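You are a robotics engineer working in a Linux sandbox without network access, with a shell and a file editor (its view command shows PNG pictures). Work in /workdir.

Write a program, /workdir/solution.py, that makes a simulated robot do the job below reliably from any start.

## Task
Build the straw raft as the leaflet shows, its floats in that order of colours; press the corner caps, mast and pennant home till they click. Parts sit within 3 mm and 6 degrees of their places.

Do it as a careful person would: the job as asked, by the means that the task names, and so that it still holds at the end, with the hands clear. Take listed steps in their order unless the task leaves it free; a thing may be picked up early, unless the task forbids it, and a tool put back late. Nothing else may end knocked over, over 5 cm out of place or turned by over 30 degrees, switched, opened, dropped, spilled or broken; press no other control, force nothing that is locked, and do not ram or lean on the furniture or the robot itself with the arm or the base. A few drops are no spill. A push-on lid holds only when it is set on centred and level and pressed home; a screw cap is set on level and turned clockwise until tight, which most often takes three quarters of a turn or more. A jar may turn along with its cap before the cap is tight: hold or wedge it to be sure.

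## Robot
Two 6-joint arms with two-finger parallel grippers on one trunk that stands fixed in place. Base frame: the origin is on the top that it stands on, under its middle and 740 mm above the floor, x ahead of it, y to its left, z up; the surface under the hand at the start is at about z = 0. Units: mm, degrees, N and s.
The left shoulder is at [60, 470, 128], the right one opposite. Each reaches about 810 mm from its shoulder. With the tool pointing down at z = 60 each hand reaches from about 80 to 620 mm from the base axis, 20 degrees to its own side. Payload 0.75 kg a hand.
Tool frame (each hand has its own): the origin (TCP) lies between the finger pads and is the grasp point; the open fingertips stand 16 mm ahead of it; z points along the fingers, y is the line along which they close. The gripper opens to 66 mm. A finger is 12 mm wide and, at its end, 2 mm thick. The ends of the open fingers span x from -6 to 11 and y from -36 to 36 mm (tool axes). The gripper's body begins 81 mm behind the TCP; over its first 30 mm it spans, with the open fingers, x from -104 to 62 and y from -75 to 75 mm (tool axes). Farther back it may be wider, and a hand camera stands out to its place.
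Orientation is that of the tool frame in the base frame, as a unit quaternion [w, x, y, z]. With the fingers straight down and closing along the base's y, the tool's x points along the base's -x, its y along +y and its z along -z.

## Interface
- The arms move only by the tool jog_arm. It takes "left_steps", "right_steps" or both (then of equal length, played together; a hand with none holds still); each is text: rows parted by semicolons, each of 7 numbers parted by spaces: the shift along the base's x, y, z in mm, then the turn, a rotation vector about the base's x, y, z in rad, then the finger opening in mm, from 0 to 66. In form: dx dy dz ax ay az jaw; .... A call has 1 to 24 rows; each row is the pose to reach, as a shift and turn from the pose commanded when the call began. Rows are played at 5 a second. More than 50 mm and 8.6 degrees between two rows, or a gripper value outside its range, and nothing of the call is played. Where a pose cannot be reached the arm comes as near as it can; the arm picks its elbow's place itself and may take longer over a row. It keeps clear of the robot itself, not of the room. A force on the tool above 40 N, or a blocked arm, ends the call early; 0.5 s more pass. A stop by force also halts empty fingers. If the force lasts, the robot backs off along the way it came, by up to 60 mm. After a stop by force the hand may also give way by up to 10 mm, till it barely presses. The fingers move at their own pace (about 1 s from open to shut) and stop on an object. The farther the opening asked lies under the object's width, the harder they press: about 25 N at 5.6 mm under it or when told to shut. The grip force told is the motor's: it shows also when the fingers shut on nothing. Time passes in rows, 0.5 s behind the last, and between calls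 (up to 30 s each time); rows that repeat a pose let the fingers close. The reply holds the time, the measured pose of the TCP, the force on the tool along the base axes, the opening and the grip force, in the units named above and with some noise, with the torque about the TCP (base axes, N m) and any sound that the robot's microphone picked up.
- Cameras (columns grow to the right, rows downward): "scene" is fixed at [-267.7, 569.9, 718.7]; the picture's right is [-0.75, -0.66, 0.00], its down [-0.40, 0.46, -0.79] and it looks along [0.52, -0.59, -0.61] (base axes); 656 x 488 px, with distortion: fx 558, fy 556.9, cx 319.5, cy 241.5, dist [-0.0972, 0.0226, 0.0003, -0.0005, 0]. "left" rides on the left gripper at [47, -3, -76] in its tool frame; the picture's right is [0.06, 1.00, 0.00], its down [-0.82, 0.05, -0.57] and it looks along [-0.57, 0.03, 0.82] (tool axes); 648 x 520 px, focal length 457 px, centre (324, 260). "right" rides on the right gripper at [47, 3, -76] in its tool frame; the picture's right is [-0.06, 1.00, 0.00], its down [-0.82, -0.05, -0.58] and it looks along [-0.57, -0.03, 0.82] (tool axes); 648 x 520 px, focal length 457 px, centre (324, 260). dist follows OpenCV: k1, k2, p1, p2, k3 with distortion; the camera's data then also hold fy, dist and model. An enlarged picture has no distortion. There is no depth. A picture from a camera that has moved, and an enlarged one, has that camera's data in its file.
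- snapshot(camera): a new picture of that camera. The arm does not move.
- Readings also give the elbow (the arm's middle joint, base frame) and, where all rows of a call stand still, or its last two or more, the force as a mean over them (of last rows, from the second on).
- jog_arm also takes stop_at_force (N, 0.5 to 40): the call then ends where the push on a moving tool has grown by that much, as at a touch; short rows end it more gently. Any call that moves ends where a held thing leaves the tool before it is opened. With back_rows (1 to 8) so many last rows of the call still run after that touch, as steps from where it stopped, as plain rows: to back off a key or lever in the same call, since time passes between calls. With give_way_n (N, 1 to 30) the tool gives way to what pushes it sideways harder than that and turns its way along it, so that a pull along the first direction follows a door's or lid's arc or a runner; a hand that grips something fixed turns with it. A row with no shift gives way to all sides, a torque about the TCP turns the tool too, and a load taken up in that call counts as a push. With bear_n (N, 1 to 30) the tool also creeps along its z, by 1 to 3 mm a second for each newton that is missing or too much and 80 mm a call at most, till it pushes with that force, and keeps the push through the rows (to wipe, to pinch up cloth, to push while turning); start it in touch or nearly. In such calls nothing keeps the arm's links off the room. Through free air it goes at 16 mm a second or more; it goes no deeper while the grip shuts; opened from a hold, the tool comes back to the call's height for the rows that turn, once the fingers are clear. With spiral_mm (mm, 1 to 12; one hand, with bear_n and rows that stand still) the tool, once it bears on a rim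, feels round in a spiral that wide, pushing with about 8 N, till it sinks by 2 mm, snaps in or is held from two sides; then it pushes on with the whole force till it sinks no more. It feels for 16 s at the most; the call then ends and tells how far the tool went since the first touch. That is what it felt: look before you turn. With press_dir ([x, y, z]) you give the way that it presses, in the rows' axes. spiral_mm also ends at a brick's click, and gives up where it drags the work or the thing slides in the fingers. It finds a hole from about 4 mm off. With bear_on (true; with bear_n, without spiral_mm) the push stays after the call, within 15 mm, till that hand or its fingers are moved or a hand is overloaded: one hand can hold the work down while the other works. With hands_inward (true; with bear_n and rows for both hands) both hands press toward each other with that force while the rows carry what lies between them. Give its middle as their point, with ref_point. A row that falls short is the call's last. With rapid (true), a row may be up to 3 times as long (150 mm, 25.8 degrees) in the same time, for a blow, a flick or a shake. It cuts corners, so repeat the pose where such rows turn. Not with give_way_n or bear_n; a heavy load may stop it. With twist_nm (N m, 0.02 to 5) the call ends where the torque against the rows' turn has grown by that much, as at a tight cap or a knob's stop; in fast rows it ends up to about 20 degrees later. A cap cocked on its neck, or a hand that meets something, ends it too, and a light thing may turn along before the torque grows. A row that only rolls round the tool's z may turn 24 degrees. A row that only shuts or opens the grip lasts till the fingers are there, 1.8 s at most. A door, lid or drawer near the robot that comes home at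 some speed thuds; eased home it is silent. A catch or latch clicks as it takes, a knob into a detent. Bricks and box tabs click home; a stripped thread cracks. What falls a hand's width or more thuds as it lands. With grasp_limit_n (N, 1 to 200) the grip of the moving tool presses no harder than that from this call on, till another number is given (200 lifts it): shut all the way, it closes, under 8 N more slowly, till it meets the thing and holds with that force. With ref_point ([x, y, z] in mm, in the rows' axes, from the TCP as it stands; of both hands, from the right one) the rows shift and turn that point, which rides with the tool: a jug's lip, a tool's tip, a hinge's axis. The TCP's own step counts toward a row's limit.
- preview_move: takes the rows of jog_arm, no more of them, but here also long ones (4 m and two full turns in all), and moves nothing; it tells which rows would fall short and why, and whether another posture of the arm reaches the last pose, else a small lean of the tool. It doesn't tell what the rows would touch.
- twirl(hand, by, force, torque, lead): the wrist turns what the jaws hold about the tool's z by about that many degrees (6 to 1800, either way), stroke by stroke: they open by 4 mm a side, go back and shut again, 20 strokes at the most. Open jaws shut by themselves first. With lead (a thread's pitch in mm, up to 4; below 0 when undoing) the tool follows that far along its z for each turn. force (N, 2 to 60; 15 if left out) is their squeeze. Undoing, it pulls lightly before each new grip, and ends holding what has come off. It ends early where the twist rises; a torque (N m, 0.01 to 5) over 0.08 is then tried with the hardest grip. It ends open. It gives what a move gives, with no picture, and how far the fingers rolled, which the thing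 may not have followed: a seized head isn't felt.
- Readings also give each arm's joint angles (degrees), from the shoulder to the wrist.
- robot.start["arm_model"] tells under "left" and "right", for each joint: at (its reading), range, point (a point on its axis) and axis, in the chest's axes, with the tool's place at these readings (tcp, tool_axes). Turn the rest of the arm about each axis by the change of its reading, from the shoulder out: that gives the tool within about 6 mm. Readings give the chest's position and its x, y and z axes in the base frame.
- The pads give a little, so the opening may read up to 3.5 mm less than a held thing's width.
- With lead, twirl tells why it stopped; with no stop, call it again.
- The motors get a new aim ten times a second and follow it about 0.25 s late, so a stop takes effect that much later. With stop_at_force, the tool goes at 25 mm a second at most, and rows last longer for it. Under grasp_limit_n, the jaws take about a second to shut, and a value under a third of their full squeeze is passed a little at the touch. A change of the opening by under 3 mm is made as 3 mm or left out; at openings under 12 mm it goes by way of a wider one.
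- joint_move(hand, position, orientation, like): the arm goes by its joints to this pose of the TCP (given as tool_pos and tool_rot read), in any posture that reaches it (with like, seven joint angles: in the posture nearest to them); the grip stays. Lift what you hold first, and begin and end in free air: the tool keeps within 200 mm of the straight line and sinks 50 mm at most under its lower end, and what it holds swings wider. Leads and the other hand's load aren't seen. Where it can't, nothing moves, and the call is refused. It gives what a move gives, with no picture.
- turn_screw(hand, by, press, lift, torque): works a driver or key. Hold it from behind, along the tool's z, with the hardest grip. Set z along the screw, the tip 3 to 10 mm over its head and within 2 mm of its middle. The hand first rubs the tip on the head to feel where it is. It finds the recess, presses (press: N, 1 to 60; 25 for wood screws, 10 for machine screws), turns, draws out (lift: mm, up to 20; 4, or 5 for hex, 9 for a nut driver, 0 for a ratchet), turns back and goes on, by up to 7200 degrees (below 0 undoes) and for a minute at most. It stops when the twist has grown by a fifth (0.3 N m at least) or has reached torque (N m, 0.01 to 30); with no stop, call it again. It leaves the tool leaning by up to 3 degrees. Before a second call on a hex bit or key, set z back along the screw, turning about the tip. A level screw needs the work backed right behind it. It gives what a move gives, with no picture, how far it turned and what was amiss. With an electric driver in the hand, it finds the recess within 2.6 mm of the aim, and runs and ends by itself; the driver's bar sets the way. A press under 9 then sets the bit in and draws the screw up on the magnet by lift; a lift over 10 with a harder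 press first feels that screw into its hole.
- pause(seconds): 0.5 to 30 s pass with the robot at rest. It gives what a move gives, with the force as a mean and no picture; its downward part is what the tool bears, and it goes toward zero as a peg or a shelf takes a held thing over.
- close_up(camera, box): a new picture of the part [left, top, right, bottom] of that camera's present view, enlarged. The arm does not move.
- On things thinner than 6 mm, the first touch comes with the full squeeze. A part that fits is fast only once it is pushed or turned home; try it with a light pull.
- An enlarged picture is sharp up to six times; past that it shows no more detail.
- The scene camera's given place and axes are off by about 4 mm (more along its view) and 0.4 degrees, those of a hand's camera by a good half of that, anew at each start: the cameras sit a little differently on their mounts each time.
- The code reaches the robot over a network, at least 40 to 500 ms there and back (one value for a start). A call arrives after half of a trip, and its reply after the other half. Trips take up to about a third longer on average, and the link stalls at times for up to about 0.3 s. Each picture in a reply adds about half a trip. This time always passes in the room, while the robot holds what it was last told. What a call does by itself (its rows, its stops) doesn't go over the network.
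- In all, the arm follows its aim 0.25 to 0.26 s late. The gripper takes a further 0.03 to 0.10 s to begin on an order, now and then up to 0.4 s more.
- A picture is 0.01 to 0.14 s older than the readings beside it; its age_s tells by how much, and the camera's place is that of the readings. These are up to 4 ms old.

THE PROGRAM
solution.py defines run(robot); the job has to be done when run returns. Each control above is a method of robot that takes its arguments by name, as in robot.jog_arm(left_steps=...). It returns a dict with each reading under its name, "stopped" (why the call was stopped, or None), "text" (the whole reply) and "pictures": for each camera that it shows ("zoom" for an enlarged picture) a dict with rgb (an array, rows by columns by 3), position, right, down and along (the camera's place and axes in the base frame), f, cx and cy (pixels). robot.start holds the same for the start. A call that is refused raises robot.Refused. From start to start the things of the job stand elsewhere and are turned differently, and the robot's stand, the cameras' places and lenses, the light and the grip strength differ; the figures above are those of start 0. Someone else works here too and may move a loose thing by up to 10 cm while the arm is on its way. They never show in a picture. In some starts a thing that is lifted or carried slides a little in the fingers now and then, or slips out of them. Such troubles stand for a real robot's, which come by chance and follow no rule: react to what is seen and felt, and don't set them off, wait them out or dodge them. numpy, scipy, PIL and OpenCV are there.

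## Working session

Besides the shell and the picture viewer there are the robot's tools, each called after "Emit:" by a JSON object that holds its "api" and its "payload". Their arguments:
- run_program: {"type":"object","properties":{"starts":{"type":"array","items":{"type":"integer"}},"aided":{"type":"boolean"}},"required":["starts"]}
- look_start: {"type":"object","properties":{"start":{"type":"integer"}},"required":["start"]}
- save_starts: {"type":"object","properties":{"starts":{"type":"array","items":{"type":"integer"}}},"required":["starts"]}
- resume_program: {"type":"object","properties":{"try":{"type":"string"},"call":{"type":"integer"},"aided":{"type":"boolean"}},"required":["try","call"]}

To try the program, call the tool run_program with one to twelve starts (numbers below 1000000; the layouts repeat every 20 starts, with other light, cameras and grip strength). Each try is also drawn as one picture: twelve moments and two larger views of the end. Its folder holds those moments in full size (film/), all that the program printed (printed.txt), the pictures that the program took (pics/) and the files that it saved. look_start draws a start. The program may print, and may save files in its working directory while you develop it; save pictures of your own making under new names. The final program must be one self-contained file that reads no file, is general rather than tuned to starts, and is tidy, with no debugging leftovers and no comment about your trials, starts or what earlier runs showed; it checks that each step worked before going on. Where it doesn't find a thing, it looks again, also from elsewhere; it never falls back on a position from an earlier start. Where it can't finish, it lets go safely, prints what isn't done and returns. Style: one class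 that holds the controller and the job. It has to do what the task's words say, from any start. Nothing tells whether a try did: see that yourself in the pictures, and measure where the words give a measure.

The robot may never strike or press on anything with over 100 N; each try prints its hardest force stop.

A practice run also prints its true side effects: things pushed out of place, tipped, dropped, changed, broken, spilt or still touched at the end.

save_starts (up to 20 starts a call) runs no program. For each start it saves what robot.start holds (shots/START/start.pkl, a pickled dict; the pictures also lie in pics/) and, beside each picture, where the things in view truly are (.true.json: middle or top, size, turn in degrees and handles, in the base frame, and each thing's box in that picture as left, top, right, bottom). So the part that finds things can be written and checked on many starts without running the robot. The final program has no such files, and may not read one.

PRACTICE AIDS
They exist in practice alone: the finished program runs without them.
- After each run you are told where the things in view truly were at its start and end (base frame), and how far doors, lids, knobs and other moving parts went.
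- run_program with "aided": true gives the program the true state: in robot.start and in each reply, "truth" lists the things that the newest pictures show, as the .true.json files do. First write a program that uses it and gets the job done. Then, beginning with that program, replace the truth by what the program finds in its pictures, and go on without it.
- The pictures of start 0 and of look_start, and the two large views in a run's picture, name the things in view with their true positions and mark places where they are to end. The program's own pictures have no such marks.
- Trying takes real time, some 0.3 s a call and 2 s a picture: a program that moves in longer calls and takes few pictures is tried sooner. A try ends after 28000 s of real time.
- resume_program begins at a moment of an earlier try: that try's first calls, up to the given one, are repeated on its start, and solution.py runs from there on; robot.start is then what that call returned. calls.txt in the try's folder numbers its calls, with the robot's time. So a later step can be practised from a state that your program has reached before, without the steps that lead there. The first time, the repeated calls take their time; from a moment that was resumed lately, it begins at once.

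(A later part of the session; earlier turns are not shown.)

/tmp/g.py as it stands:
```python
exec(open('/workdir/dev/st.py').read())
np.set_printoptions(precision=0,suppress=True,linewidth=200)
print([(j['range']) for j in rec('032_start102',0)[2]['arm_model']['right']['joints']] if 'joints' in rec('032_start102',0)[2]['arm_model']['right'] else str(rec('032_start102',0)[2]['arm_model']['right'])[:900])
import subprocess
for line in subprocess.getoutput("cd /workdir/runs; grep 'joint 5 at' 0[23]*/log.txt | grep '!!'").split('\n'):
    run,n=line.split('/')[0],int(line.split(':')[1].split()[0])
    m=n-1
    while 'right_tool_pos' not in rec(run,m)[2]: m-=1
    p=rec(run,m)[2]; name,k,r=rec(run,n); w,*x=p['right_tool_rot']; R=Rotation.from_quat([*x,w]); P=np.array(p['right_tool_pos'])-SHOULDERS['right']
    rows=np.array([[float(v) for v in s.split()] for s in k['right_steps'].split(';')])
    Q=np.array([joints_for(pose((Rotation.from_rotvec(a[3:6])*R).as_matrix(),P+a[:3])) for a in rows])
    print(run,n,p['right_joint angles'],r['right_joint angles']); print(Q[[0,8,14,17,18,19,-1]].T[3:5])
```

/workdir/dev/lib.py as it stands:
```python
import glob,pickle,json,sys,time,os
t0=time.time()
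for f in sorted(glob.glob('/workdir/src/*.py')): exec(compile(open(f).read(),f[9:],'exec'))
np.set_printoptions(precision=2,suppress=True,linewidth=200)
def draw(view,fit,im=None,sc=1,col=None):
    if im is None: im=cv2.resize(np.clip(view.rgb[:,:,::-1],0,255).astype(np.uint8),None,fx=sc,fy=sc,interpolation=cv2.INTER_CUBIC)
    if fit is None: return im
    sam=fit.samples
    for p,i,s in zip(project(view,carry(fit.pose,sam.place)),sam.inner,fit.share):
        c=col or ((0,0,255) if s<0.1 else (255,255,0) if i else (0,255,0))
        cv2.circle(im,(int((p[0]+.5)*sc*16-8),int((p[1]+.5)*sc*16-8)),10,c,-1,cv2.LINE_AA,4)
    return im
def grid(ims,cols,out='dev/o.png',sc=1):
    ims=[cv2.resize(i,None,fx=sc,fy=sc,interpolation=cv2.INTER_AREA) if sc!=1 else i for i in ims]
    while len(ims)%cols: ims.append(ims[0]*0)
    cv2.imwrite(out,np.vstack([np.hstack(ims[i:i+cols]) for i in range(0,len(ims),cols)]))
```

```bash
cd /workdir; sed -n 520,1100p src/e_job.py
```

```text
        towards = heading(point - arm.base.pose[:3, 3])
        aim = mount[:3, 3] + np.outer(distances, mount[:3, :3] @ unit((0, -0.16, 1)))
        tools = np.array([at(*point) @ about(2, towards + turn) @ about(1, 180 - lean) @ at(*-spot)
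                          for turn, lean, spot in product(turns, (-12, 3, 18, 33, 48), aim)] + [self.where(arm.tool)])
        postures, top = self.posture(arm, tools), np.maximum(widened(self.heights(), 24), floor)
        strains = self.awkward(arm, postures)
        usable = np.isfinite(strains) & (headroom(top, carry(tools, self.hand_points(arm))) > 16)
        others = np.vstack([self.arm_points(other, q) for q in (other.q, *keep_off)])
        hiders = self.hiders(np.eye(4), but, [other])
        own = [(part, inv(mount) @ T, True) for part, T in self.fingers(OPEN)]
        worth = np.zeros(len(tools))
        for n in np.flatnonzero(usable):
            if self.gap(arm, postures[n], others) > 40:
                back = inv(tools[n] @ mount)
                in_way = own + [(part, back @ T, black) for part, T, black in hiders]
                seen = [carry(back, points) for points in marks]
                shares = [np.mean(in_picture(WIDE, points, 15) & ~hidden(in_way, points)) for points in seen]
                near = carry(back, point)
                steep = 0.6 - 0.4 * unit(point - inv(back)[:3, 3])[2]
                worth[n] = np.prod(shares) * steep / np.linalg.norm(near) ** 0.7 / (1 + 0.08 * strains[n])
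        if worth[-1] > 0.85 * worth.max() and len(turns) > 3 and arm.jaw == OPEN:
            return True
        for n in np.argsort(-worth[:-1])[:4]:
            path = worth[n] > 0 and self.route(arm, postures[n], floor)
            if path:
                self.follow(arm, path)
                return True
        return False

    def survey(self, arm, spot, distance=390, turns=(-25, 0, 25)):
        """A picture from high above a spot on the table, or None."""
        marks = [carry(at(*spot[:2], 10), np.vstack([spokes(12) * 60, spokes(20) * 130]))]
        point, distances = np.r_[spot[:2], 10], (distance, distance + 50)
        for last_try in (False, True):
            if self.station(arm, point, marks, distances, turns, TALLEST, but=self.things):
                return self.look(arm)
            if not last_try:
                self.park(self.other(arm), TALLEST)
        return None

    # ------------------------------------------------------------ choosing grips

    def margins(self, thing):
        """Maps of the room without that thing, with ever smaller margins, for the fingers and for the hand's body."""
        top = self.heights(thing)
        return [(widened(top, finger), widened(top, body) + body) for finger, body in ((6, 14), (2, 8), (0, 4))]

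    def grip_costs(self, arm, T, twins, grips, openings, rise, maps=None):
        """The cost of each grip (columns) on each twin (rows) of a thing at T: it has to be within reach there,
        lifted by the rise and backed off, and, if maps are given, clear of everything with the jaws that far open."""
        tools = T @ twins[:, None] @ grips
        lean = np.degrees(np.arccos(np.clip(-tools[..., 2, 2], -1, 1)))
        cost = (lean / 35) ** 2 + (tools[..., 2, 1] / 0.15) ** 2 + np.where(lean > 75, np.inf, 0)
        postures = self.posture(arm, np.array([tools, at(0, 0, rise) @ tools, tools @ at(0, 0, -BACK_OFF)]))
        cost += self.awkward(arm, postures).mean(0) + np.where(np.ptp(postures, axis=0).max(-1) > 70, np.inf, 0)
        cost += crowding(inv(arm.base.pose) @ tools)
        cost[cost > 30] = np.inf
        if maps:
            reached = np.isfinite(cost)
            tools, openings = tools[reached], np.broadcast_to(openings, cost.shape)[reached]
            near, backed = paired(FINGER_POINTS, openings), tools @ at(0, 0, -BACK_OFF)
            fingers = np.hstack([carry(tools, np.hstack([near, near[:, ::2] - UP * 18, near[:, ::2] - UP * 36])),
                                 carry(backed, paired(FINGER_POINTS[::3], OPEN))])
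            body = np.hstack([carry(tools, paired(ROOT_POINTS, openings)), carry(backed, paired(ROOT_POINTS, OPEN)),
                              carry(tools, PALM_POINTS), carry(backed, PALM_POINTS)])
            clear = [(headroom(fine, fingers) > 0.3) & (headroom(rough, body) > 0) for fine, rough in maps]
            cost[reached] += np.select(clear, (0, 1.5, 14), np.inf)
        return cost

    def taking_costs(self, thing, T, maps=None, knacks=KNACKS[:1]):
        """The cost of taking a thing that lies at T, by arm, knack, twin and grip."""
        kind = thing.kind
        return np.array([[self.grip_costs(arm, T, kind.twins, kind.grips @ knack.skew, kind.widths + knack.gap,
                                          LIFT, maps) + kind.costs + knack.cost for knack in knacks]
                         for arm in self.arms])

    def leaving_costs(self, thing, T, rise, maps=None, as_held=True):
        """The cost of leaving a thing at T, by arm, twin and grip; a held thing has but the one grip."""
        kind, held = thing.kind, as_held and self.holder(thing)
        grips, widths = (inv(thing.pose)[None], thing.width) if held else (kind.grips, kind.widths)
        return np.array([self.grip_costs(arm, at(0, 0, 2) @ T, kind.twins, grips, widths + 8, rise, maps)
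                         for arm in self.arms])

    def seating_costs(self, thing, seat, maps=None, as_held=True):
        return self.leaving_costs(thing, self.seat_pose(seat), seat.entry + HOVER, maps, as_held)

    def best_twin(self, arm, thing, T, rise):
        """Of the like turns of a held thing at T, the one that suits the arm best."""
        clear, reached = (self.leaving_costs(thing, T, rise, maps)[self.arms.index(arm)]
                          for maps in (self.margins(thing), None))
        return thing.kind.twins[np.minimum(clear, reached + 50).argmin()]

    def resting_places(self, thing):
        """Poses at which a thing could be put down on level ground, with room round it."""
        kind, top, places = thing.kind, self.heights(thing), []
        for margin in (26, 12):
            high, low = widened(top, margin), -widened(-top, 8)
            for _ in range(1500):
                T = (at(self.dice.uniform(120, 430), self.dice.uniform(-230, 230), 0)
                     @ about(2, self.dice.uniform(0, 360)) @ kind.rests[self.dice.choice(kind.lays)])
                spots = cells(carry(T, kind.probes))
                level = high[spots].max()
                if level < BOARD_TOP + 1 and level - low[spots].min() < 1:
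                    places.append(at(0, 0, level) @ T)
            if len(places) > 60:
                break
        return places[:250]

    def plan(self, thing, seat, direct=True):
        """The next move of a thing: the arm, the grip (a tool pose in the thing's frame) with its width and knack,
        and where to put it down if it is not to go straight to its seat."""
        kind, maps, holder = thing.kind, self.margins(thing), self.holder(thing)
        give = self.seating_costs(thing, seat, maps).min(1) + (0 if direct else np.inf)
        if holder:
            takes = np.reshape([0 if arm is holder else np.inf for arm in self.arms], (2, 1, 1, 1))
        else:
            takes = self.taking_costs(thing, self.where(thing), maps)
            if (takes.min((1, 2)) + give).min() > REGRIP:
                takes = self.taking_costs(thing, self.where(thing), maps, KNACKS)
        take = takes.min((1, 2))
        best, via = take + give, None
        if best.min() > REGRIP + 3:
            last = self.seating_costs(thing, seat, maps, as_held=False).min(1)

            def by_way_of(place, maps=None):
                again = self.taking_costs(thing, place, maps).min((1, 2)) + last
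                return take + self.leaving_costs(thing, place, LIFT, maps).min(1) + min(again.min(), 60) + REGRIP

            for place in sorted(self.resting_places(thing), key=lambda place: by_way_of(place).min())[:8]:
                cost = np.minimum(by_way_of(place, maps), by_way_of(place) + (100 if holder else np.inf))
                if cost.min() < best.min():
                    best, via = cost, place
        if not np.isfinite(best.min()):
            thing.known = bool(holder)
            raise RuntimeError(f"no grip takes the {thing.name} to its place")
        side, number = np.unravel_index(best.argmin(), best.shape)
        knack, twin = np.unravel_index(takes[side, ..., number].argmin(), takes.shape[1:3])
        return Record(arm=self.arms[side], grip=kind.twins[twin] @ kind.grips[number], width=kind.widths[number],
                      knack=KNACKS[knack], via=via)

    def choose(self, seats):
        """The loose part for the first of these seats, such that all of them are served best."""
        seats = [seat for seat in seats if seat.name == seats[0].name]
        things = [thing for thing in self.parts if thing.name == seats[0].name and not thing.seat]
        if len(things) == 1:
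            return things[0]
        costs = np.zeros((len(seats), len(things)))
        for n, thing in enumerate(things):
            maps = self.margins(thing)
            take = self.taking_costs(thing, self.where(thing), maps).min((1, 2))
            for m, seat in enumerate(seats):
                give = self.seating_costs(thing, seat).min(1)
                costs[m, n] = min((take + give).min(), min(take.min(), 40) + REGRIP + 6)
        return things[linear_sum_assignment(costs)[1][0]]

    # ------------------------------------------------------------ handling

    def carriers(self, seat):
        return [thing for thing in self.things if thing.name == seat.on and (thing.seat or thing is self.frame)]

    def seat_pose(self, seat):
        poses = np.array([self.where(thing) for thing in self.carriers(seat)])
        up = unit(poses[:, :3, 2].mean(0))
        left = unit(np.cross(up, self.where(self.frame)[:3, 0]))
        return pose(np.c_[np.cross(left, up), left, up], carry(poses, [seat.point]).mean((0, 1))) @ about(2, seat.turn)

    def nearest_twin(self, thing, seat):
        off, twins = inv(self.seat_pose(seat)) @ self.where(thing), thing.kind.twins
        return twins[(twins * off)[:, :3, :3].sum((1, 2)).argmax()]

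    def misfit(self, thing, seat):
        """How far a thing is from a seat: the shift in the seat's axes, and the angle."""
        off, twin = inv(self.seat_pose(seat)) @ self.where(thing), self.nearest_twin(thing, seat)
        axes = range(3) if thing.kind.spin is None else [thing.kind.spin]
        return off[:3, 3], max(angle(off[:3, axis], twin[:3, axis]) for axis in axes)

    def has_begun(self, thing, seat):
        """Whether a part has begun to go into its seat."""
        off = inv(self.seat_pose(seat)) @ self.where(thing)
        return np.hypot(*off[:2, 3]) < 5 and off[2, 3] < seat.entry - 3 and angle(off[:3, 2], UP) < 12

    def approach(self, arm, thing, grip, opening):
        """Looks at a thing from close by and brings the tool to a pose on it. True if it got there."""
        kind = thing.kind
        for _ in range(3):
            planned = self.where(thing)
            self.clear_for(arm, planned @ grip)
            self.travel(arm, planned @ grip @ at(0, 0, -BACK_OFF))
            view = self.look(arm)
            if not self.track(view, thing, (doubt_of(0.8, 0.8), doubt_of(4, 6))):
                thing.known = False
                raise RuntimeError(f"the {thing.name} is no longer where it was")
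            if opening and self.swap_ends(view, thing):
                raise RuntimeError(f"the {thing.name} lies the other way round")
            if np.abs(carry(self.where(thing), kind.probes) - carry(planned, kind.probes)).max() < 10:
                break
        goal, arm.jaw = self.where(thing) @ grip, opening
        left, miss = self.ease(arm, goal, -goal[:3, 2], 0, PAD_POINTS)
        return left < 3.5 and miss < 3.5

    def grasp(self, thing, move):
        arm, skew, opening = move.arm, move.knack.skew, move.width + move.knack.gap
        if self.approach(arm, thing, move.grip @ skew, opening):
            self.set_jaw(arm, 0, 4, grasp_limit_n=thing.kind.squeeze)
        if not -4.5 < arm.width - move.width < 2.5:
            self.let_go(arm, opening)
            self.loosen(thing, doubt_of(3, 4))
            raise RuntimeError(f"the {thing.name} was not gripped")
        arm.held, thing.width, thing.tries = thing, move.width, 0
        self.attach(thing, arm.tool)
        self.loosen(thing, doubt_of(0.4, 1 + angle(skew[:3, 1], (0, 1, 0)) / 3))
        thing.pose = skew @ thing.pose
        thing.pose[1, 3] -= carry(thing.pose, carry(move.grip, PAD))[1]

    def lift(self, arm, thing):
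        """Raises a gripped part. A mast that has slid in the fingers may not clear its stand, and is set back."""
        start = self.where(arm.tool)
        self.shift(arm, UP * LIFT)
        if self.track(self.look(arm), thing, self.slips(thing)) is False and thing.name == "mast":
            self.ease(arm, start, UP, 0, PAD_POINTS, free=False)
            self.let_go(arm)
            thing.known = False
            raise RuntimeError(f"the {thing.name} slid in the {arm.name} hand")

    def clear_for(self, arm, tool):
        """Parks the other arm if it is near that pose of the tool."""
        other = self.other(arm)
        if self.gap(arm, self.posture(arm, tool), self.arm_points(other, other.q)) < 40:
            self.park(other)

    def let_go(self, arm, opening=None):
        """Opens the fingers a little and draws the hand back along them."""
        if arm.held:
            self.attach(arm.held, None)
            opening, arm.held = arm.held.width + 8, None
        self.set_jaw(arm, opening)
        self.shift(arm, -BACK_OFF * self.where(arm.tool)[:3, 2], spacing=20)
        self.set_jaw(arm, OPEN, 3)

    def slips(self, thing):
        """Ever greater doubts of how a held thing may have slid or rolled between the pads."""
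        roll = doubt_at(doubt_of(0, (0, 0, thing.kind.rolls * (thing.width < 17))), at(*-carry(inv(thing.pose), PAD)))
        return [doubt_at(doubt_of((mm, 0.15, mm), (0.4, degrees, 0.4)), at(*-PAD) @ thing.pose) + roll * mm
                for mm, degrees in ((1, 2), (4, 7), (10, 18))]

    def settlings(self, thing):
        """Ever greater doubts of how a thing may have moved as it was let go."""
        return [doubt_of(mm, (degrees, degrees, degrees + thing.kind.rolls)) for mm, degrees in ((1.2, 1.5), (5, 8))]

    def sight_raft(self, view):
        """Measures the raft by its frame, bars and deck; it may have slid a little, or been moved far."""
        marks = [thing for thing in self.parts if thing.seat and thing.name in ("bar", "deck")] + [self.frame]
        for mm, degrees in ((0.6, 0.3), (6, 4), (40, 10)):
            self.loosen(self.frame, doubt_of((mm, mm, 0.05), (0.03, 0.03, degrees)))
            seen = [self.track(view, mark) for mark in marks] if mm < 40 else [self.find_frame(view)]
< truncated lines 256-277 >
...y(self.where(t), t.kind.cloud) for t in self.carriers(seat)])
        target = target[np.argsort(cdist(target, carry(place, thing.kind.probes)).min(1))[:150:3]]
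        raft = carry(self.where(self.frame), self.frame.kind.probes[:40])
        coming = [self.posture(arm, goal), self.posture(arm, goal @ at(0, 0, -BACK_OFF))]
        return self.station(self.other(arm), (part.mean(0) + target.mean(0)) / 2, [part, target, raft],
                            (190, 240, 300, 370), turns, keep_off=coming, but=[thing, self.frame, *self.carriers(seat)])

    def insert(self, arm, thing, seat):
        """Brings a held part over its seat, lines it up by the cameras and lowers it in."""
        kind, begun = thing.kind, self.has_begun(thing, seat)
        twin = self.nearest_twin(thing, seat) if begun else self.best_twin(arm, thing, self.seat_pose(seat),
                                                                           seat.entry + HOVER)
        thing.tries += 1

        def goal():
            return self.seat_pose(seat) @ twin @ inv(thing.pose)

        def ease(short, **options):
            return self.ease(arm, goal(), self.seat_pose(seat)[:3, 2], short, carry(thing.pose, kind.mates), **options)

        if not begun:
            self.clear_for(arm, goal())
            self.travel(arm, at(0, 0, seat.entry + HOVER) @ goal())
        eyes = [self.other(arm), arm] if self.watch(arm, thing, seat, goal()) else [arm]
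        if not self.sight(eyes, thing, seat, self.slips(thing)):
            raise RuntimeError(f"the {thing.name} does not show in the {arm.name} hand")
        if not begun:
            ease(seat.entry + 16)
            self.sight(eyes if kind.rolls > 5 else eyes[:1], thing, seat, [doubt / 4 for doubt in self.slips(thing)])
            for last_try in (False, False, True):
                if ease(seat.entry + 3)[1] < 1.4 or last_try:
                    break
                self.shift(arm, UP * 24)
        self.fitting = thing
        left = ease(max(seat.entry - 8, 2), free=False)[0]
        if left < seat.entry - 4:
            left = ease(2, stride=3, free=begun)[0]
        self.loosen(self.frame, SHOVED)
        if seat.click and left < seat.entry - 4:
            self.press(arm, left + 4)
        elif left > 4:
            self.shift(arm, UP * (seat.entry + HOVER - left))
            raise RuntimeError(f"the {thing.name} caught {left:.0f} mm above its seat")
        self.let_go(arm)
        self.inspect(thing, seat, eyes)

    def press(self, arm, give):
        """Pushes down ever harder till the part clicks or the tool has sunk that far; then eases off. The command
        goes the way that the soft joints would yield, so that the tool does not creep sideways."""
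        tool = self.where(arm.tool)
        rates = tool[:3, :3] @ arm.chain.rates[:3]
        way = rates @ (rates[2] / STIFFNESS)
        way, pushed, sunk = np.r_[way / way[2], 0, 0, 0], 0.0, 0.0
        while not self.fitting.clicked and arm.force[2] < HARDEST and pushed < 70 and sunk < give:
            stride = np.clip((HARDEST + 2 - arm.force[2]) / 2.5, 2, 5)
            self.jog(arm, [-stride * way])
            pushed, sunk = pushed + stride, tool[2, 3] - self.where(arm.tool)[2, 3]
        while arm.force[2] > 4.5 and pushed > sunk + 3:
            self.jog(arm, [4 * way])
            pushed -= 4
            if arm.force[2] < 9 and tool[2, 3] - self.where(arm.tool)[2, 3] < sunk - 0.8:
                break

    def push_home(self, thing, seat):
        """Presses a part that stands loosely in its seat home with the shut fingertips."""
        pushes, maps = at(0, 0, thing.kind.cloud[:, 2].max() + 3) @ PUSHES, self.margins(thing)
        costs = np.array([self.grip_costs(arm, self.where(thing), SPINS, pushes, 0, 30, maps) for arm in self.arms])
        side, spin, number = np.unravel_index(costs.argmin(), costs.shape)
        arm, self.fitting = self.arms[side], thing
        if self.approach(arm, thing, SPINS[spin] @ pushes[number], 0):
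            self.press(arm, seat.entry + 3)
            thing.pushed += 1
        self.loosen(self.frame, SHOVED)
        self.let_go(arm, 0)
        self.inspect(thing, seat, [arm])

    def turn_true(self, thing, seat):
        """Turns a part that sits on the mast to its heading."""
        move = self.plan(thing, seat)
        self.grasp(thing, move)
        if self.sight([move.arm], thing, seat, self.slips(thing)):
            now = self.where(thing)
            turn = heading((inv(now) @ self.seat_pose(seat) @ self.nearest_twin(thing, seat))[:3, 0])
            goals = now @ about(2, np.linspace(0, turn, 2 + int(abs(turn) / 4))[1:]) @ inv(thing.pose)
            self.play(move.arm, self.posture(move.arm, goals), rest=2)
        self.let_go(move.arm)
        self.inspect(thing, seat, [move.arm])

    def inspect(self, thing, seat, arms):
        """Looks at a part that was let go, and counts it as fitted if it is in its seat and has clicked if it must."""
        self.fitting = None
        seen = self.sight(arms, thing, seat, self.settlings(thing))
        if thing.clicked:
            place = self.seat_pose(seat) @ about(2, heading((inv(self.seat_pose(seat)) @ self.where(thing))[:3, 0]))
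            self.put(thing, inv(self.where(self.frame)) @ place, doubt_of(0.4, 1), self.frame)
        elif not seen:
            thing.known = False
            raise RuntimeError(f"the {thing.name} is not where it was let go")
        elif seat.click and thing.pushed < 2:
            raise RuntimeError(f"the {thing.name} has not clicked")
        off, turn = self.misfit(thing, seat)
        if np.linalg.norm(off) > ASTRAY or turn > ASKEW:
            thing.pushed = 0
            raise RuntimeError(f"the {thing.name} sits {np.linalg.norm(off):.1f} mm and {turn:.0f} degrees off")
        thing.seat = seat
        self.attach(thing, self.frame)

    def set_down(self, arm, thing, place):
        place = place @ self.best_twin(arm, thing, place, LIFT)
        self.clear_for(arm, place @ inv(thing.pose))
        self.travel(arm, at(0, 0, 25) @ place @ inv(thing.pose))
        self.track(self.look(arm), thing, self.slips(thing))
        self.ease(arm, place @ inv(thing.pose), UP, 0.5, PAD_POINTS)
        self.let_go(arm)
        thing.known = bool(self.track(self.look(arm), thing, self.settlings(thing)))

    # ------------------------------------------------------------ the job

    def align_camera(self, arm):
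        """Measures how a hand's camera sits, by the fingers in its first picture."""
        view = self.view_of(arm, self.robot.start["pictures"][arm.name])
        kind = kind_of([(joined(*[moved(T, part) for part, T in self.fingers(arm.width)]), "black")])
        fit = fit_edges(view, kind, inv(arm.camera.pose), self.doubt_between(arm.camera, arm.tool), ())
        if fit and fit.match > 0.5:
            self.absorb(arm.camera, arm.tool, fit.pose, fit.info * 0.3)

    def calibrate(self, arm):
        """Finds the frame with that arm, and measures the arm against it from several sides."""
        self.park(self.other(arm), TALLEST)
        side = np.sign(SHOULDERS[arm.name][1])
        for spot in FRAME_SPOTS:
            view = self.survey(arm, self.frame.pose[:2, 3] if self.frame.known else spot,
                               turns=(self.dice.uniform(10, 35) * side,))
            if view and self.find_frame(view):
                break
        else:
            raise RuntimeError("the frame was not found")
        self.loosen(arm.chain, np.eye(6) * 0.3 ** 2)
        if not self.board.known:
            self.put(self.board, np.eye(4), doubt_of((3, 3, 0.05), (0.02, 0.02, 1)), self.frame)
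            self.put(self.leaflet, at(160, 0, -BOARD_TOP), doubt_of((12, 20, 1), (0.1, 1, 2.5)), self.frame)
            self.attach(self.board, None)
            self.attach(self.leaflet, None)
        self.scan(view)
        for turn, distance in ((-30, 330), (55, 300)):
            view = self.survey(arm, self.frame.pose[:2, 3], distance, (turn * side,))
            if view:
                if not self.track(view, self.frame):
                    self.find_frame(view)
                self.scan(view)

    def search(self, wanted):
        """Looks round till these parts are known for sure: where they seem to be or were last, and all over."""
        around = [carry(self.board.pose, (*spot, 0))[:2] for spot in SEARCH_SPOTS] * 2
        tries = [0] * len(wanted)
        for number in range(len(around) + len(wanted)):
            open_ones = [n for n, thing in enumerate(wanted) if not (thing.known and thing.sure)]
            leads = [n for n in open_ones if tries[n] < 3 and wanted[n].pose[:3, 3].any()]
            if not around or not leads and all(thing.known for thing in wanted):
                break
            if leads:
                lead = min(leads, key=lambda n: tries[n])
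                spot, tries[lead] = carry(self.where(wanted[lead]), wanted[lead].kind.centre), tries[lead] + 1
            else:
                spot = around.pop(0)
            first = self.arms[int(spot[1] < self.dice.uniform(-40, 40))]
            turns = self.dice.uniform(-1, 1) * (50 if leads or number > 14 else 15) + np.array([-20, 0, 20])
            for arm in (first, self.other(first)):
                view = not arm.held and self.survey(arm, spot, 340 if leads else 390, turns)
                if view:
                    self.scan(view)
                    break
        if not all(thing.known for thing in wanted):
            raise RuntimeError("not found: " + ", ".join(thing.name for thing in wanted if not thing.known))

    def advance(self, seats):
        """One move of a part towards the first of these seats."""
        seat = seats[0]
        spare = [thing for thing in self.parts if thing.name == seat.name and not thing.seat]
        holder = next((arm for arm in self.arms if arm.held), None)
        if holder and holder.held.clicked:
            thing = holder.held
            self.let_go(holder)
            return self.inspect(thing, seat, [holder])
        for thing in spare:
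            if not holder and (thing.clicked or thing.known and self.has_begun(thing, seat)):
                askew = seat.on == "mast" and self.misfit(thing, seat)[1] > ASKEW
                if askew and (thing.clicked or not seat.click):
                    return self.turn_true(thing, seat)
                if thing.clicked:
                    return self.inspect(thing, seat, [])
                if seat.click and not askew:
                    return self.push_home(thing, seat)
        if not holder:
            self.search(spare)
        thing = holder.held if holder else self.choose(seats)
        move = self.plan(thing, seat, direct=not holder or thing.tries < 3)
        if not holder:
            self.grasp(thing, move)
            self.lift(move.arm, thing)
        if move.via is None:
            self.insert(move.arm, thing, seat)
        else:
            self.set_down(move.arm, thing, move.via)

    def vacant(self, seats):
        return [seat for seat in seats if not any(thing.seat is seat for thing in self.parts)]

    def review(self):
        """Measures the whole raft from both sides. Gives the parts that are not in their places."""
        marks = [carry(self.where(thing), thing.kind.probes[:30]) for thing in (self.frame, *self.parts[-2:])]
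        for thing in self.parts:
            self.loosen(thing, doubt_of(0.3, (0.3, 0.3, 0.3 + thing.kind.rolls)))
        for arm in self.arms:
            if self.station(arm, carry(self.frame.pose, (0, 0, 90)), marks, (330, 380, 430), but=self.things):
                view = self.look(arm)
                self.sight_raft(view)
                for thing in self.parts:
                    self.track(view, thing, (TINY,) if thing.seat.on == "frame" else (TINY, doubt_of(3, 3)))
        offs, turns = zip(*(self.misfit(thing, thing.seat) for thing in self.parts))
        offs = np.linalg.norm(offs, axis=1)
        print(f"The parts measure up to {max(offs):.1f} mm and {max(turns):.1f} degrees from their places.")
        return [thing for thing, off, turn in zip(self.parts, offs, turns) if off > 3 or turn > ASKEW + 1]

    def retry(self, action, *arguments):
        """Does something, three times at the most, till it ends without trouble."""
        for _ in range(2):
            try:
                return action(*arguments)
            except self.troubles as trouble:
                print(f"Trying again: {trouble}.")
        return action(*arguments)

    def fill(self, seats):
        """Does one step of the leaflet."""
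        for _ in range(3 * len(seats) + 9):
            if self.vacant(seats):
                try:
                    self.advance(self.vacant(seats))
                except self.troubles as trouble:
                    print(f"Trying again: {trouble}.")
        if self.vacant(seats):
            raise RuntimeError(f"the {self.vacant(seats)[0].name} would not go in")

    def build(self):
        """Goes through the leaflet's steps, and again for what has turned or slid on the mast since."""
        for arm in self.arms:
            self.align_camera(arm)
        for arm in self.arms:
            self.retry(self.calibrate, arm)
        self.retry(self.search, self.parts)
        for _ in range(3):
            for seats in STEPS:
                self.fill(seats)
            astray = self.retry(self.review)
            on_mast = all(thing.seat.on == "mast" for thing in astray)
            for thing in astray:
                thing.seat = None
            if not astray or not on_mast:
                break

    def clear_away(self, arm):
        """Puts down what a hand still holds, in a free place or else where it is, and takes the hand away."""
        if arm.held and not arm.held.clicked:
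            seat = next(seat for seats in STEPS for seat in seats if seat.name == arm.held.name)
            try:
                self.set_down(arm, arm.held, self.plan(arm.held, seat, direct=False).via)
            except self.troubles as trouble:
                print(f"No free place: {trouble}.")
        if arm.held and not arm.held.clicked:
            drop = headroom(self.heights(), carry(self.where(arm.tool), self.hand_points(arm)))
            self.ease(arm, at(0, 0, -drop) @ self.where(arm.tool), UP, 0, PAD_POINTS)
        if arm.held:
            self.let_go(arm)
        self.park(arm)

    def run(self):
        try:
            self.build()
        except self.troubles as trouble:
            print(f"Stopped: {trouble}.")
        for arm in sorted(self.arms, key=lambda arm: not arm.held):
            try:
                self.retry(self.clear_away, arm)
            except self.troubles as trouble:
                print(f"Not cleared away: {trouble}.")
        missing = [seat.name for seats in STEPS for seat in self.vacant(seats)]
        print("Not done: " + ", ".join(missing) + "." if missing else "The raft is built.")


def run(robot):
    RaftBuilder(robot).run()
```

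View /workdir/runs/036_start156/film.png

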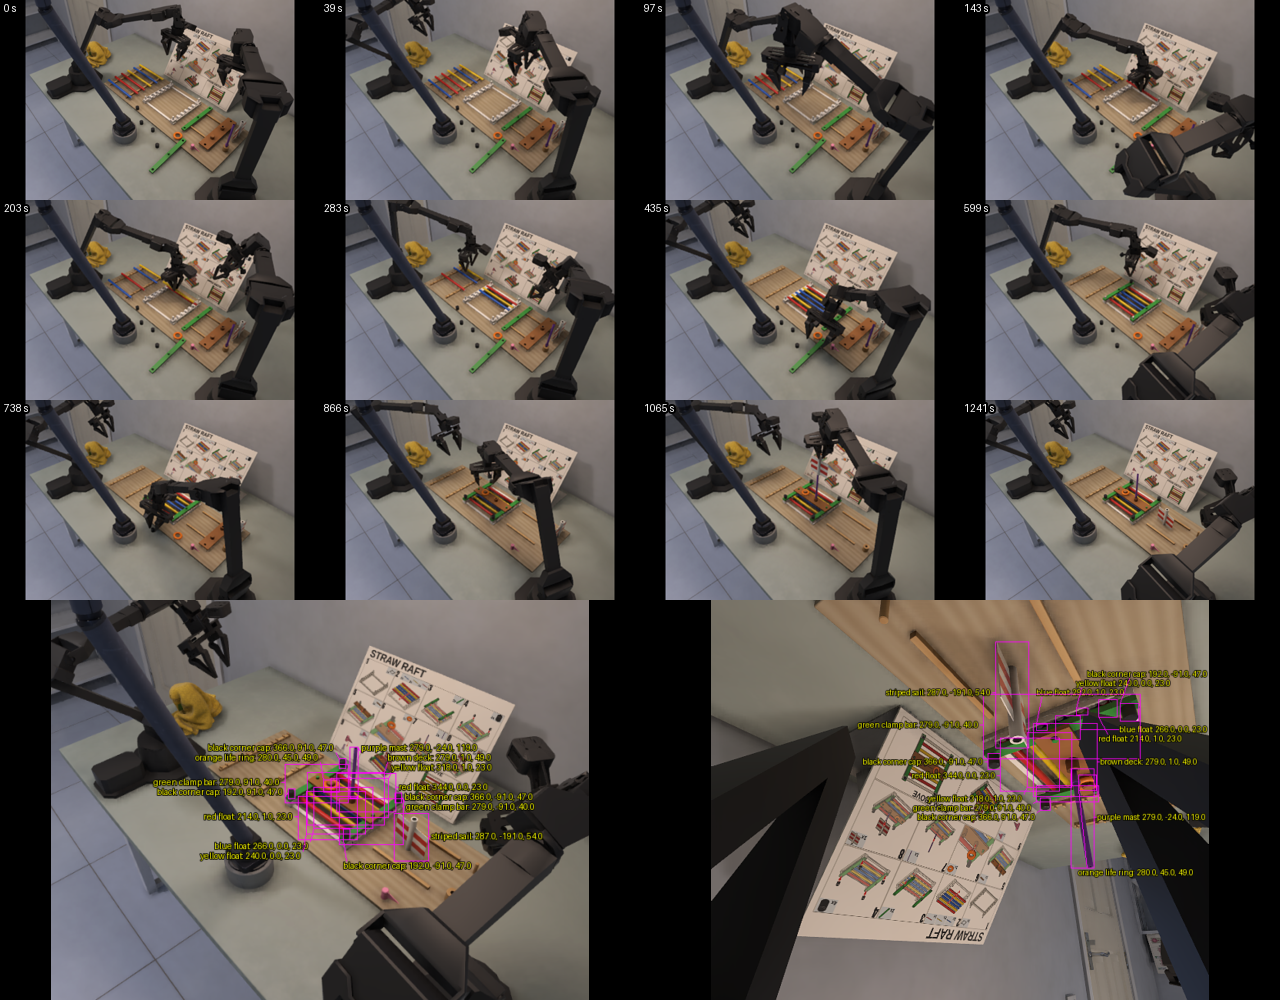

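```bash
cd /workdir; sed -n 774,800p src/e_job.py; ls runs/036_start156/pics | grep png | tail -60 | tr '\n' ' '; echo; wc -l runs/036_start156/calls.txt; grep -n "snapshot\|close_up" runs/036_start156/calls.txt | tail -60 | cut -c1-80 | awk '{printf "%s | ", $0}'; cat dev/build.py; cat dev/g.py; cat dev/st.py
```

```text
            seen = [self.track(view, mark) for mark in marks] if mm < 40 else [self.find_frame(view)]
            if any(seen) or False not in seen or view.arm.held:
                return

    def sight(self, arms, thing, seat, doubts):
        """These hands' pictures of a part and of the raft that it goes on. True if one shows the part."""
        seen = False
        for arm in arms:
            view = self.look(arm)
            self.sight_raft(view)
            for carrier in self.carriers(seat):
                if carrier is not self.frame:
                    self.track(view, carrier, (doubt_of(0.2, 0.15), doubt_of(1.5, 2)))
            seen = self.track(view, thing, [TINY, *doubts[:2]] if seen else doubts) or seen
            if seen and thing.name == "deck" and self.other(arm).held is thing and self.swap_ends(view, thing):
                raise RuntimeError("the deck is held the other way round")
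        return seen

    def watch(self, arm, thing, seat, goal, turns=range(-60, 61, 20)):
        """Takes the other hand to where it sees the part in this one, and the seat."""
        place = self.seat_pose(seat)
        part = carry(self.where(thing), thing.kind.probes[:50])
        target = np.vstack([carry(self.where(t), t.kind.cloud) for t in self.carriers(seat)])
        target = target[np.argsort(cdist(target, carry(place, thing.kind.probes)).min(1))[:150:3]]
        raft = carry(self.where(self.frame), self.frame.kind.probes[:40])
        coming = [self.posture(arm, goal), self.posture(arm, goal @ at(0, 0, -BACK_OFF))]
        return self.station(self.other(arm), (part.mean(0) + target.mean(0)) / 2, [part, target, raft],
565_left.png 591_left.png 592_right.png 596_left.png 613_left.png 616_right.png 617_left.png 628_right.png 647_right.png 648_left.png 651_right.png 666_right.png 669_left.png 670_right.png 681_left.png 699_left.png 700_right.png 703_right.png 720_right.png 723_left.png 724_right.png 731_left.png 749_left.png 750_right.png 752_right.png 766_right.png 768_left.png 769_right.png 774_left.png 791_left.png 792_right.png 794_right.png 809_right.png 811_left.png 812_right.png 818_left.png 858_left.png 859_right.png 861_right.png 875_right.png 877_left.png 878_right.png 889_left.png 890_right.png 903_left.png 904_right.png 913_left.png 914_right.png 929_left.png 930_right.png 932_left.png 933_right.png 952_right.png 966_right.png 968_right.png 981_right.png 983_left.png 984_right.png 994_left.png 995_right.png 
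1126 runs/036_start156/calls.txt
716:716 846.0 s snapshot | 717:717 846.4 s snapshot | 722:722 850.3 s snapshot | 738:738 865.7 s snapshot | 739:739 866.1 s snapshot | 741:741 869.9 s snapshot | 756:756 884.6 s snapshot | 758:758 890.1 s snapshot | 759:759 890.4 s snapshot | 765:765 895.4 s snapshot | 804:804 931.6 s snapshot | 805:805 932.0 s snapshot | 807:807 935.3 s snapshot | 821:821 948.8 s snapshot | 823:823 953.3 s snapshot | 824:824 953.7 s snapshot | 834:834 962.0 s snapshot | 835:835 962.4 s snapshot | 848:848 974.7 s snapshot | 849:849 975.1 s snapshot | 858:858 982.5 s snapshot | 859:859 982.9 s snapshot | 874:874 996.9 s snapshot | 875:875 997.3 s snapshot | 877:877 998.5 s snapshot | 878:878 999.1 s snapshot | 896:896 1018.6 s snapshot | 910:910 1032.4 s snapshot | 912:912 1034.4 s snapshot | 925:925 1046.7 s snapshot | 927:927 1050.3 s snapshot | 928:928 1050.7 s snapshot | 938:938 1059.0 s snapshot | 939:939 1059.4 s snapshot | 952:952 1071.7 s snapshot | 953:953 1072.1 s snapshot | 963:963 1080.4 s snapshot | 964:964 1080.8 s snapshot | 979:979 1095.2 s snapshot | 980:980 1095.6 s snapshot | 989:989 1103.2 s snapshot | 990:990 1103.5 s snapshot | 1005:1005 1121.2 s snapshot | 1018:1018 1134.0 s snapshot | 1020:1020 1135.9 s snapshot | 1035:1035 1150.5 s snapshot | 1037:1037 1154.9 s snapshot | 1038:1038 1155.3 s snapshot | 1045:1045 1161.0 s snapshot | 1046:1046 1161.4 s snapshot | 1060:1060 1174.7 s snapshot | 1061:1061 1175.1 s snapshot | 1068:1068 1180.7 s snapshot | 1069:1069 1181.1 s snapshot | 1083:1083 1194.5 s snapshot | 1084:1084 1195.0 s snapshot | 1094:1094 1203.5 s snapshot | 1095:1095 1203.9 s snapshot | 1109:1109 1220.7 s snapshot | 1124:1124 1235.3 s snapshot | # build.py [final] | [resume state.pkl] [extra.py]
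import sys,glob,os
s='\n\n'.join(open(f).read() for f in sorted(glob.glob('/workdir/src/*.py')))
a=sys.argv[1:]
if a[:1]!=['final']:
    f=open('/workdir/dev/footer.py').read()
    if a[:1]==['resume']: f=f.replace('RESUME = None',f'RESUME = {os.path.abspath(a[1])!r}'); a=a[2:]
    s+=f+''.join('\n'+open(x).read() for x in a)
open('/workdir/solution.py','w').write(s); compile(s,'s','exec'); print(s.count('\n'),'lines')
# g.py run cols scale n1 n2 ...  -> dev/o.png
import sys,cv2,numpy as np,glob
r=glob.glob(f'/workdir/runs/{sys.argv[1]}*')[0]; cols=int(sys.argv[2]); sc=float(sys.argv[3])
ims=[cv2.resize(cv2.resize(cv2.imread(f'{r}/v{int(n):04d}.jpg'),(648,520)),None,fx=sc,fy=sc,interpolation=cv2.INTER_AREA if sc<1 else cv2.INTER_CUBIC) for n in sys.argv[4:]]
while len(ims)%cols: ims.append(ims[0]*0)
cv2.imwrite('/workdir/dev/o.png',np.vstack([np.hstack(ims[i:i+cols]) for i in range(0,len(ims),cols)]))
# exec this: b=state(run,call) ; v=view(b,run,call) with the readings of that moment
exec(open('/workdir/dev/lib.py').read())
SHARED = list(KINDS.values()) + [s for ss in STEPS for s in ss]
class _U(pickle.Unpickler):
    def persistent_load(self, i): return SHARED[i]
def rdir(run): return glob.glob(f'/workdir/runs/{run}*')[0]
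_recs={}
def rec(run,n):
    if run not in _recs: _recs[run]=pickle.load(open(rdir(run)+'/rec.pkl','rb'))
    R,r=_recs[run]; return r[n-(int(R[-8:-4]) if R else 0)]
def state(run,n):
    b=RaftBuilder.__new__(RaftBuilder); b.fitting=None; b.__dict__.update(_U(open(f'{rdir(run)}/s{n:04d}.pkl','rb')).load()); [vars(a).setdefault('refusals',[]) for a in b.arms]; return b
def view(b,run,n):
    m=n
    while 'left_tool_pos' not in rec(run,m)[2]: m-=1
    b.note(rec(run,m)[2]); name,k,r=rec(run,n); arm=b.arms[k['camera']=='right']; p=dict(r['pictures'][arm.name]); p['rgb']=cv2.imdecode(p['rgb'],1)
    return b.view_of(arm,p)
def thing(b,name,i=0): return [t for t in b.things if t.name==name][i]
def zoomview(b,run,n):
    m=n
    while rec(run,m)[0]!='snapshot': m-=1
    wide=view(b,run,m); name,k,r=rec(run,n); p=r['pictures']['zoom']; l,t,rr,bb=k['box']
    rgb=cv2.GaussianBlur(cv2.imdecode(p['rgb'],1).astype(np.float32),(0,0),1.0); gain=np.median(rgb,axis=(0,1))/np.maximum(np.median(wide.rgb[t:bb,l:rr],axis=(0,1)),1)
    return Record(arm=wide.arm,rgb=rgb,size=np.array(rgb.shape[1::-1]),f=p['f'],wood=wide.wood*gain,centre=np.array([p['cx'],p['cy']])-.5,zoom=p['f']/wide.f)
def first_state(run): return state(run,int(sorted(glob.glob(rdir(run)+'/s0*.pkl'))[0][-8:-4]))
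```

```bash
cd /workdir; grep -n -i "sail\|mast" src/c_kit.py
```

```text
135:def mast_kind():
145:def sail_kind():
171:         "bar": bar_kind(), "cap": cap_kind(), "deck": deck_kind(), "ring": ring_kind(), "mast": mast_kind(),
172:         "sail": sail_kind(), "pennant": pennant_kind()}
181:    [seat_of("mast", "deck", (25, 0, 6), 16, click=True)],
182:    [seat_of("sail", "mast", (0, 0, 36), 114, 90)],
183:    [seat_of("pennant", "mast", (0, 0, 138), 12, -90, click=True)],
```

```bash
cd /workdir; sed -n 130,168p src/c_kit.py; python3 - <<'E'
import cv2,numpy as np
r='runs/036_start156/pics/'
n=['877_left','878_right','889_left','890_right','903_left','904_right']
ims=[cv2.imread(r+x+'.png') for x in n]
cv2.imwrite('dev/o.png',np.vstack([np.hstack(ims[i:i+3]) for i in (0,3)]))
E
python3 dev/build.py
```

```text
def ring_kind():
    grips = [grip(39, (0, 0, 0), lean, lowest=-3.8) for lean in range(-40, 41, 10)]
    return kind_of([(torus(14.5, 5), "orange")], rests=[at(0, 0, 5.5)], twins=SPINS, spin=2, grips=grips)


def mast_kind():
    top = joined(turned([(4, 33), (4, 149), (3, 150)], 3), turned([(6.5, 32), (6.5, 35)]))
    foot = turned([(3, 0), (4, 1), (4, 34)], 3)
    grips = [grip(8, (0, 0, z), side * lean, cost=(z - 47) / 15) for z in (47, 60, 80) for side in (1, -1)
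             for lean in range(35, 86, 10)]
    return kind_of([(top, "purple"), (foot, "purple")], marked=1, rests=[np.eye(4), at(-75, 0, 5) @ LYING],
                   twins=SPINS, spin=2, turns=(0, 180), flip=at(0, 0, 150) @ about(0, 180), grips=grips,
                   match=0.6, lays=[1])


def sail_kind():
    stripes = [box((7.4 * s, 46 * s), (-0.65, 0.65), z) for s in (1, -1) for z in ((17.6, 31.2), (44.8, 58.4))]
    cloth = joined(turned([(7.2, 0), (7.2, 90)], 3), bore(4.6, 90), box((-46, 46), (-0.6, 0.6), (4, 72)))
    grips = [grip(14.4, (0, 0, 84), lean, spin) for lean in range(-70, 71, 10) for spin in range(0, 180, 15)]
    return kind_of([(joined(*stripes), "red"), (cloth, "white")], marked=1, twins=HALF_TURNS, turns=(0, 180),
                   rests=[np.eye(4), at(0, 45, 7.2) @ about(0, 90)], grips=grips, match=0.4,
                   mates=[(-15, 0, 0), (15, 0, 0)], enough=40, rolls=7)


def pennant_kind():
    flag = block([(x, y, z) for y in (-0.65, 0.65) for x, z in ((6, 4), (6, 22), (36, 14))], 1.5)
    pennant = joined(turned([(7, 0), (7, 22.5), (5.5, 24)]), flag, bore(5.3, 0, -1))
    grips = [grip(14, (0, 0, 15), lean, spin + skew, cost=abs(skew) / 20) for lean in range(-70, 71, 10)
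             for spin in (0, 180) for skew in (-12, 0, 12)]
    rests = [np.eye(4)] + [at(0, 12 * s, 7) @ about(0, 90 * s) @ about(2, -10 * s) for s in (1, -1)]
    return kind_of([(pennant, "pink")], rests=rests, grips=grips, match=0.65, rolls=10,
                   mates=[(-15, 0, 0), (15, 0, 0)])


def seat_of(name, on, point, entry, turn=0, click=False):
    """A part's place: a point on what carries it, its turn on the frame, and how far above it the fit begins."""
    return Record(name=name, on=on, point=point, entry=entry, turn=turn, click=click)


2072 lines
```

View /workdir/dev/o.png

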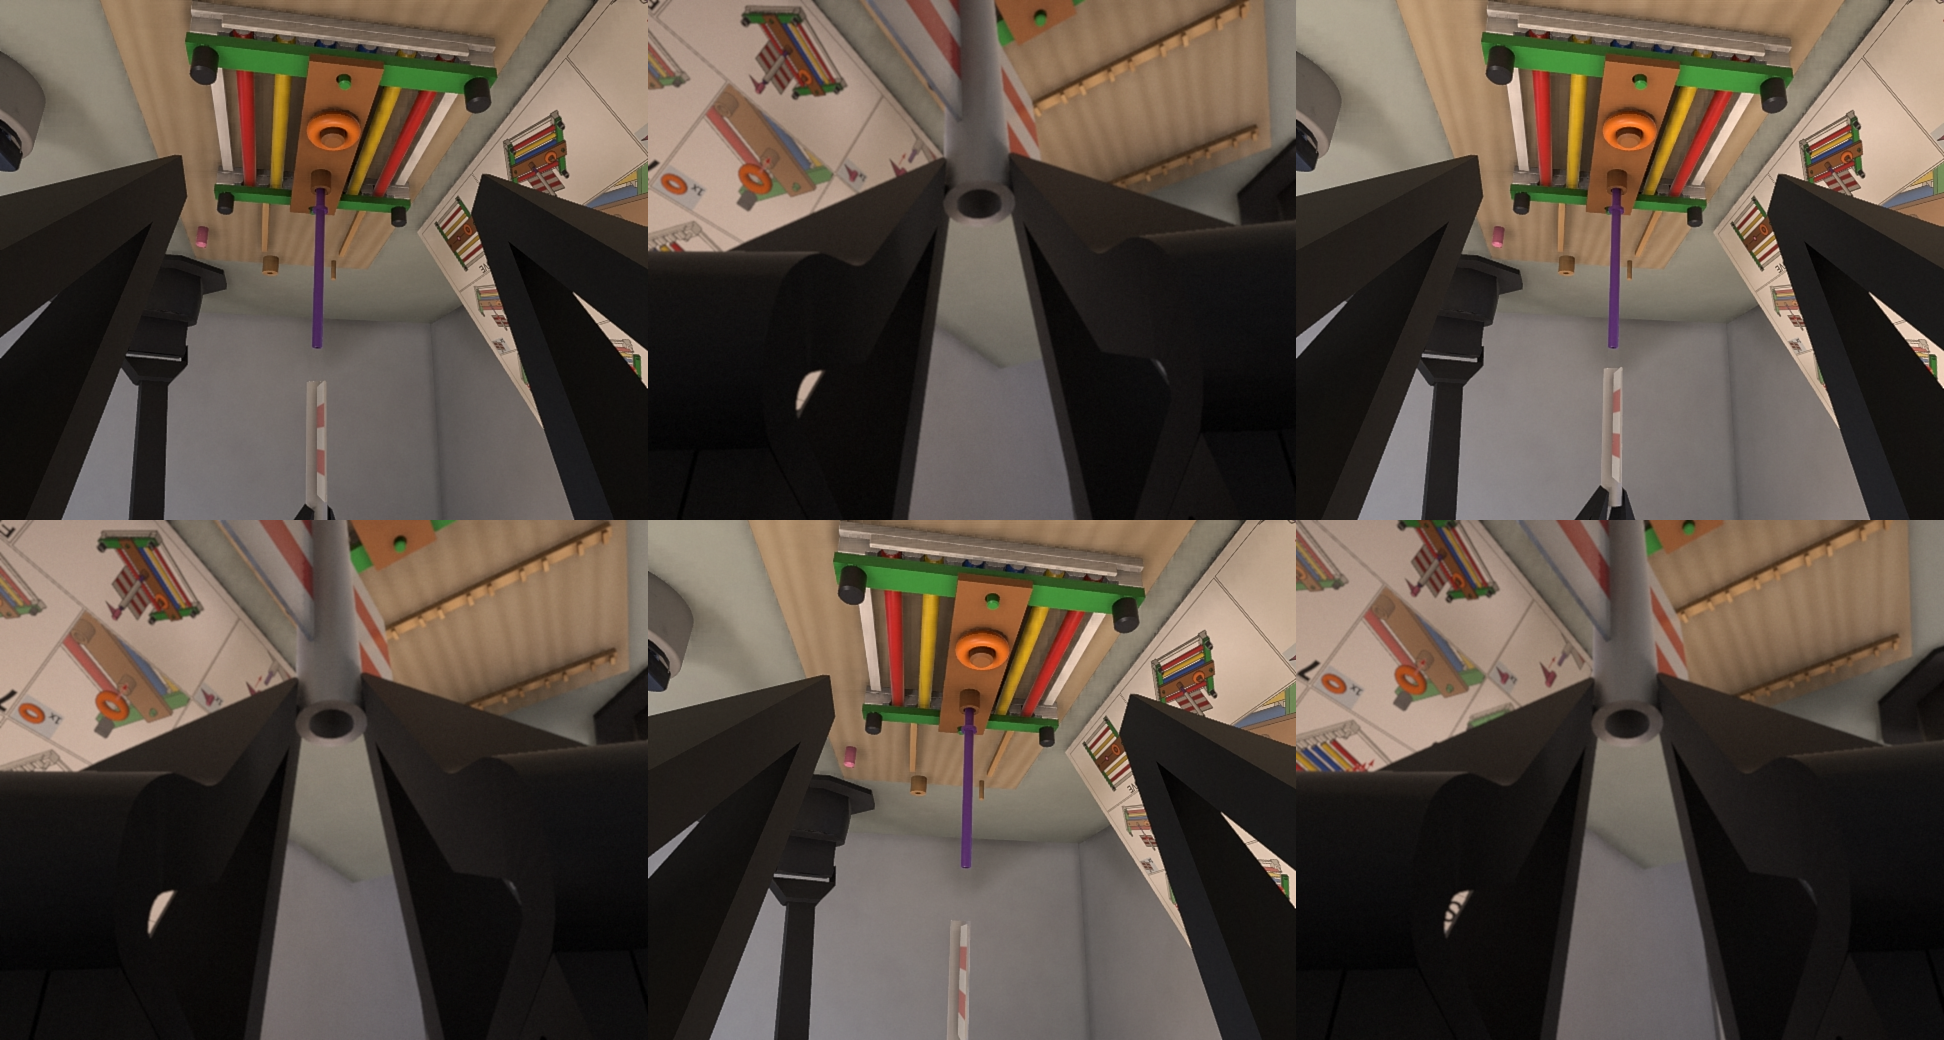

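Emit:
{"api": "run_program", "payload": {"starts": [156]}}

```text
start 156: the program ran to its end; ended at 1111 s after 1008 calls; force stops 0; side effects: none; picture: runs/037_start156/film.png
truly, at the start (base frame, mm): red float middle [195.0, 250.0, 23.0], turned -90.0 degrees; yellow float middle [281.0, 250.0, 23.0], turned -90.0 degrees; blue float middle [152.0, 250.0, 23.0], turned -90.0 degrees; blue float middle [324.0, 250.0, 23.0], turned -90.0 degrees; yellow float middle [367.0, 250.0, 23.0], turned -90.0 degrees; red float middle [238.0, 250.0, 23.0], turned -90.0 degrees; green clamp bar middle [285.0, -155.0, 27.0], turned -90.0 degrees; green clamp bar middle [60.0, -198.0, 15.0], turned -86.0 degrees; brown deck middle [285.0, -268.0, 28.0], turned 0.0 degrees; orange life ring middle [152.0, -160.0, 15.0], turned -90.0 degrees; striped sail middle [335.0, -330.0, 54.0], turned 0.0 degrees; black corner cap middle [93.0, 4.0, 9.0], turned 51.0 degrees; black corner cap middle [101.0, -62.0, 9.0], turned 150.0 degrees; black corner cap middle [59.0, -135.0, 9.0], turned 45.0 degrees; black corner cap middle [133.0, 81.0, 18.0], turned 120.0 degrees; purple mast middle [240.0, -335.0, 84.0], turned -90.0 degrees
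truly, at the end (base frame, mm): red float middle [346.0, 6.0, 23.0], turned -90.0 degrees; yellow float middle [320.0, 7.0, 23.0], turned -90.0 degrees; blue float middle [294.0, 6.0, 23.0], turned -90.0 degrees; blue float middle [267.0, 6.0, 23.0], turned -90.0 degrees; yellow float middle [242.0, 7.0, 23.0], turned -90.0 degrees; red float middle [216.0, 7.0, 23.0], turned -90.0 degrees; green clamp bar middle [281.0, -85.0, 40.0], turned -90.0 degrees; green clamp bar middle [280.0, 97.0, 40.0], turned 90.0 degrees; brown deck middle [281.0, 5.0, 49.0], turned -89.0 degrees; orange life ring middle [280.0, 49.0, 49.0], turned -104.0 degrees; striped sail middle [281.0, -19.0, 125.0], turned 93.0 degrees; black corner cap middle [194.0, 97.0, 47.0], turned -13.0 degrees; black corner cap middle [194.0, -85.0, 47.0], turned -138.0 degrees; black corner cap middle [368.0, -84.0, 47.0], turned 17.0 degrees; black corner cap middle [368.0, 98.0, 47.0], turned 134.0 degrees; purple mast middle [281.0, -20.0, 119.0], turned 126.0 degrees
344 the bar is no longer where it was. | 421 the bar caught 10 mm above its seat. | 1006 The parts measure up to 1.7 mm and 3.3 degrees from their places. | 1008 The raft is built. | cpu 69
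```

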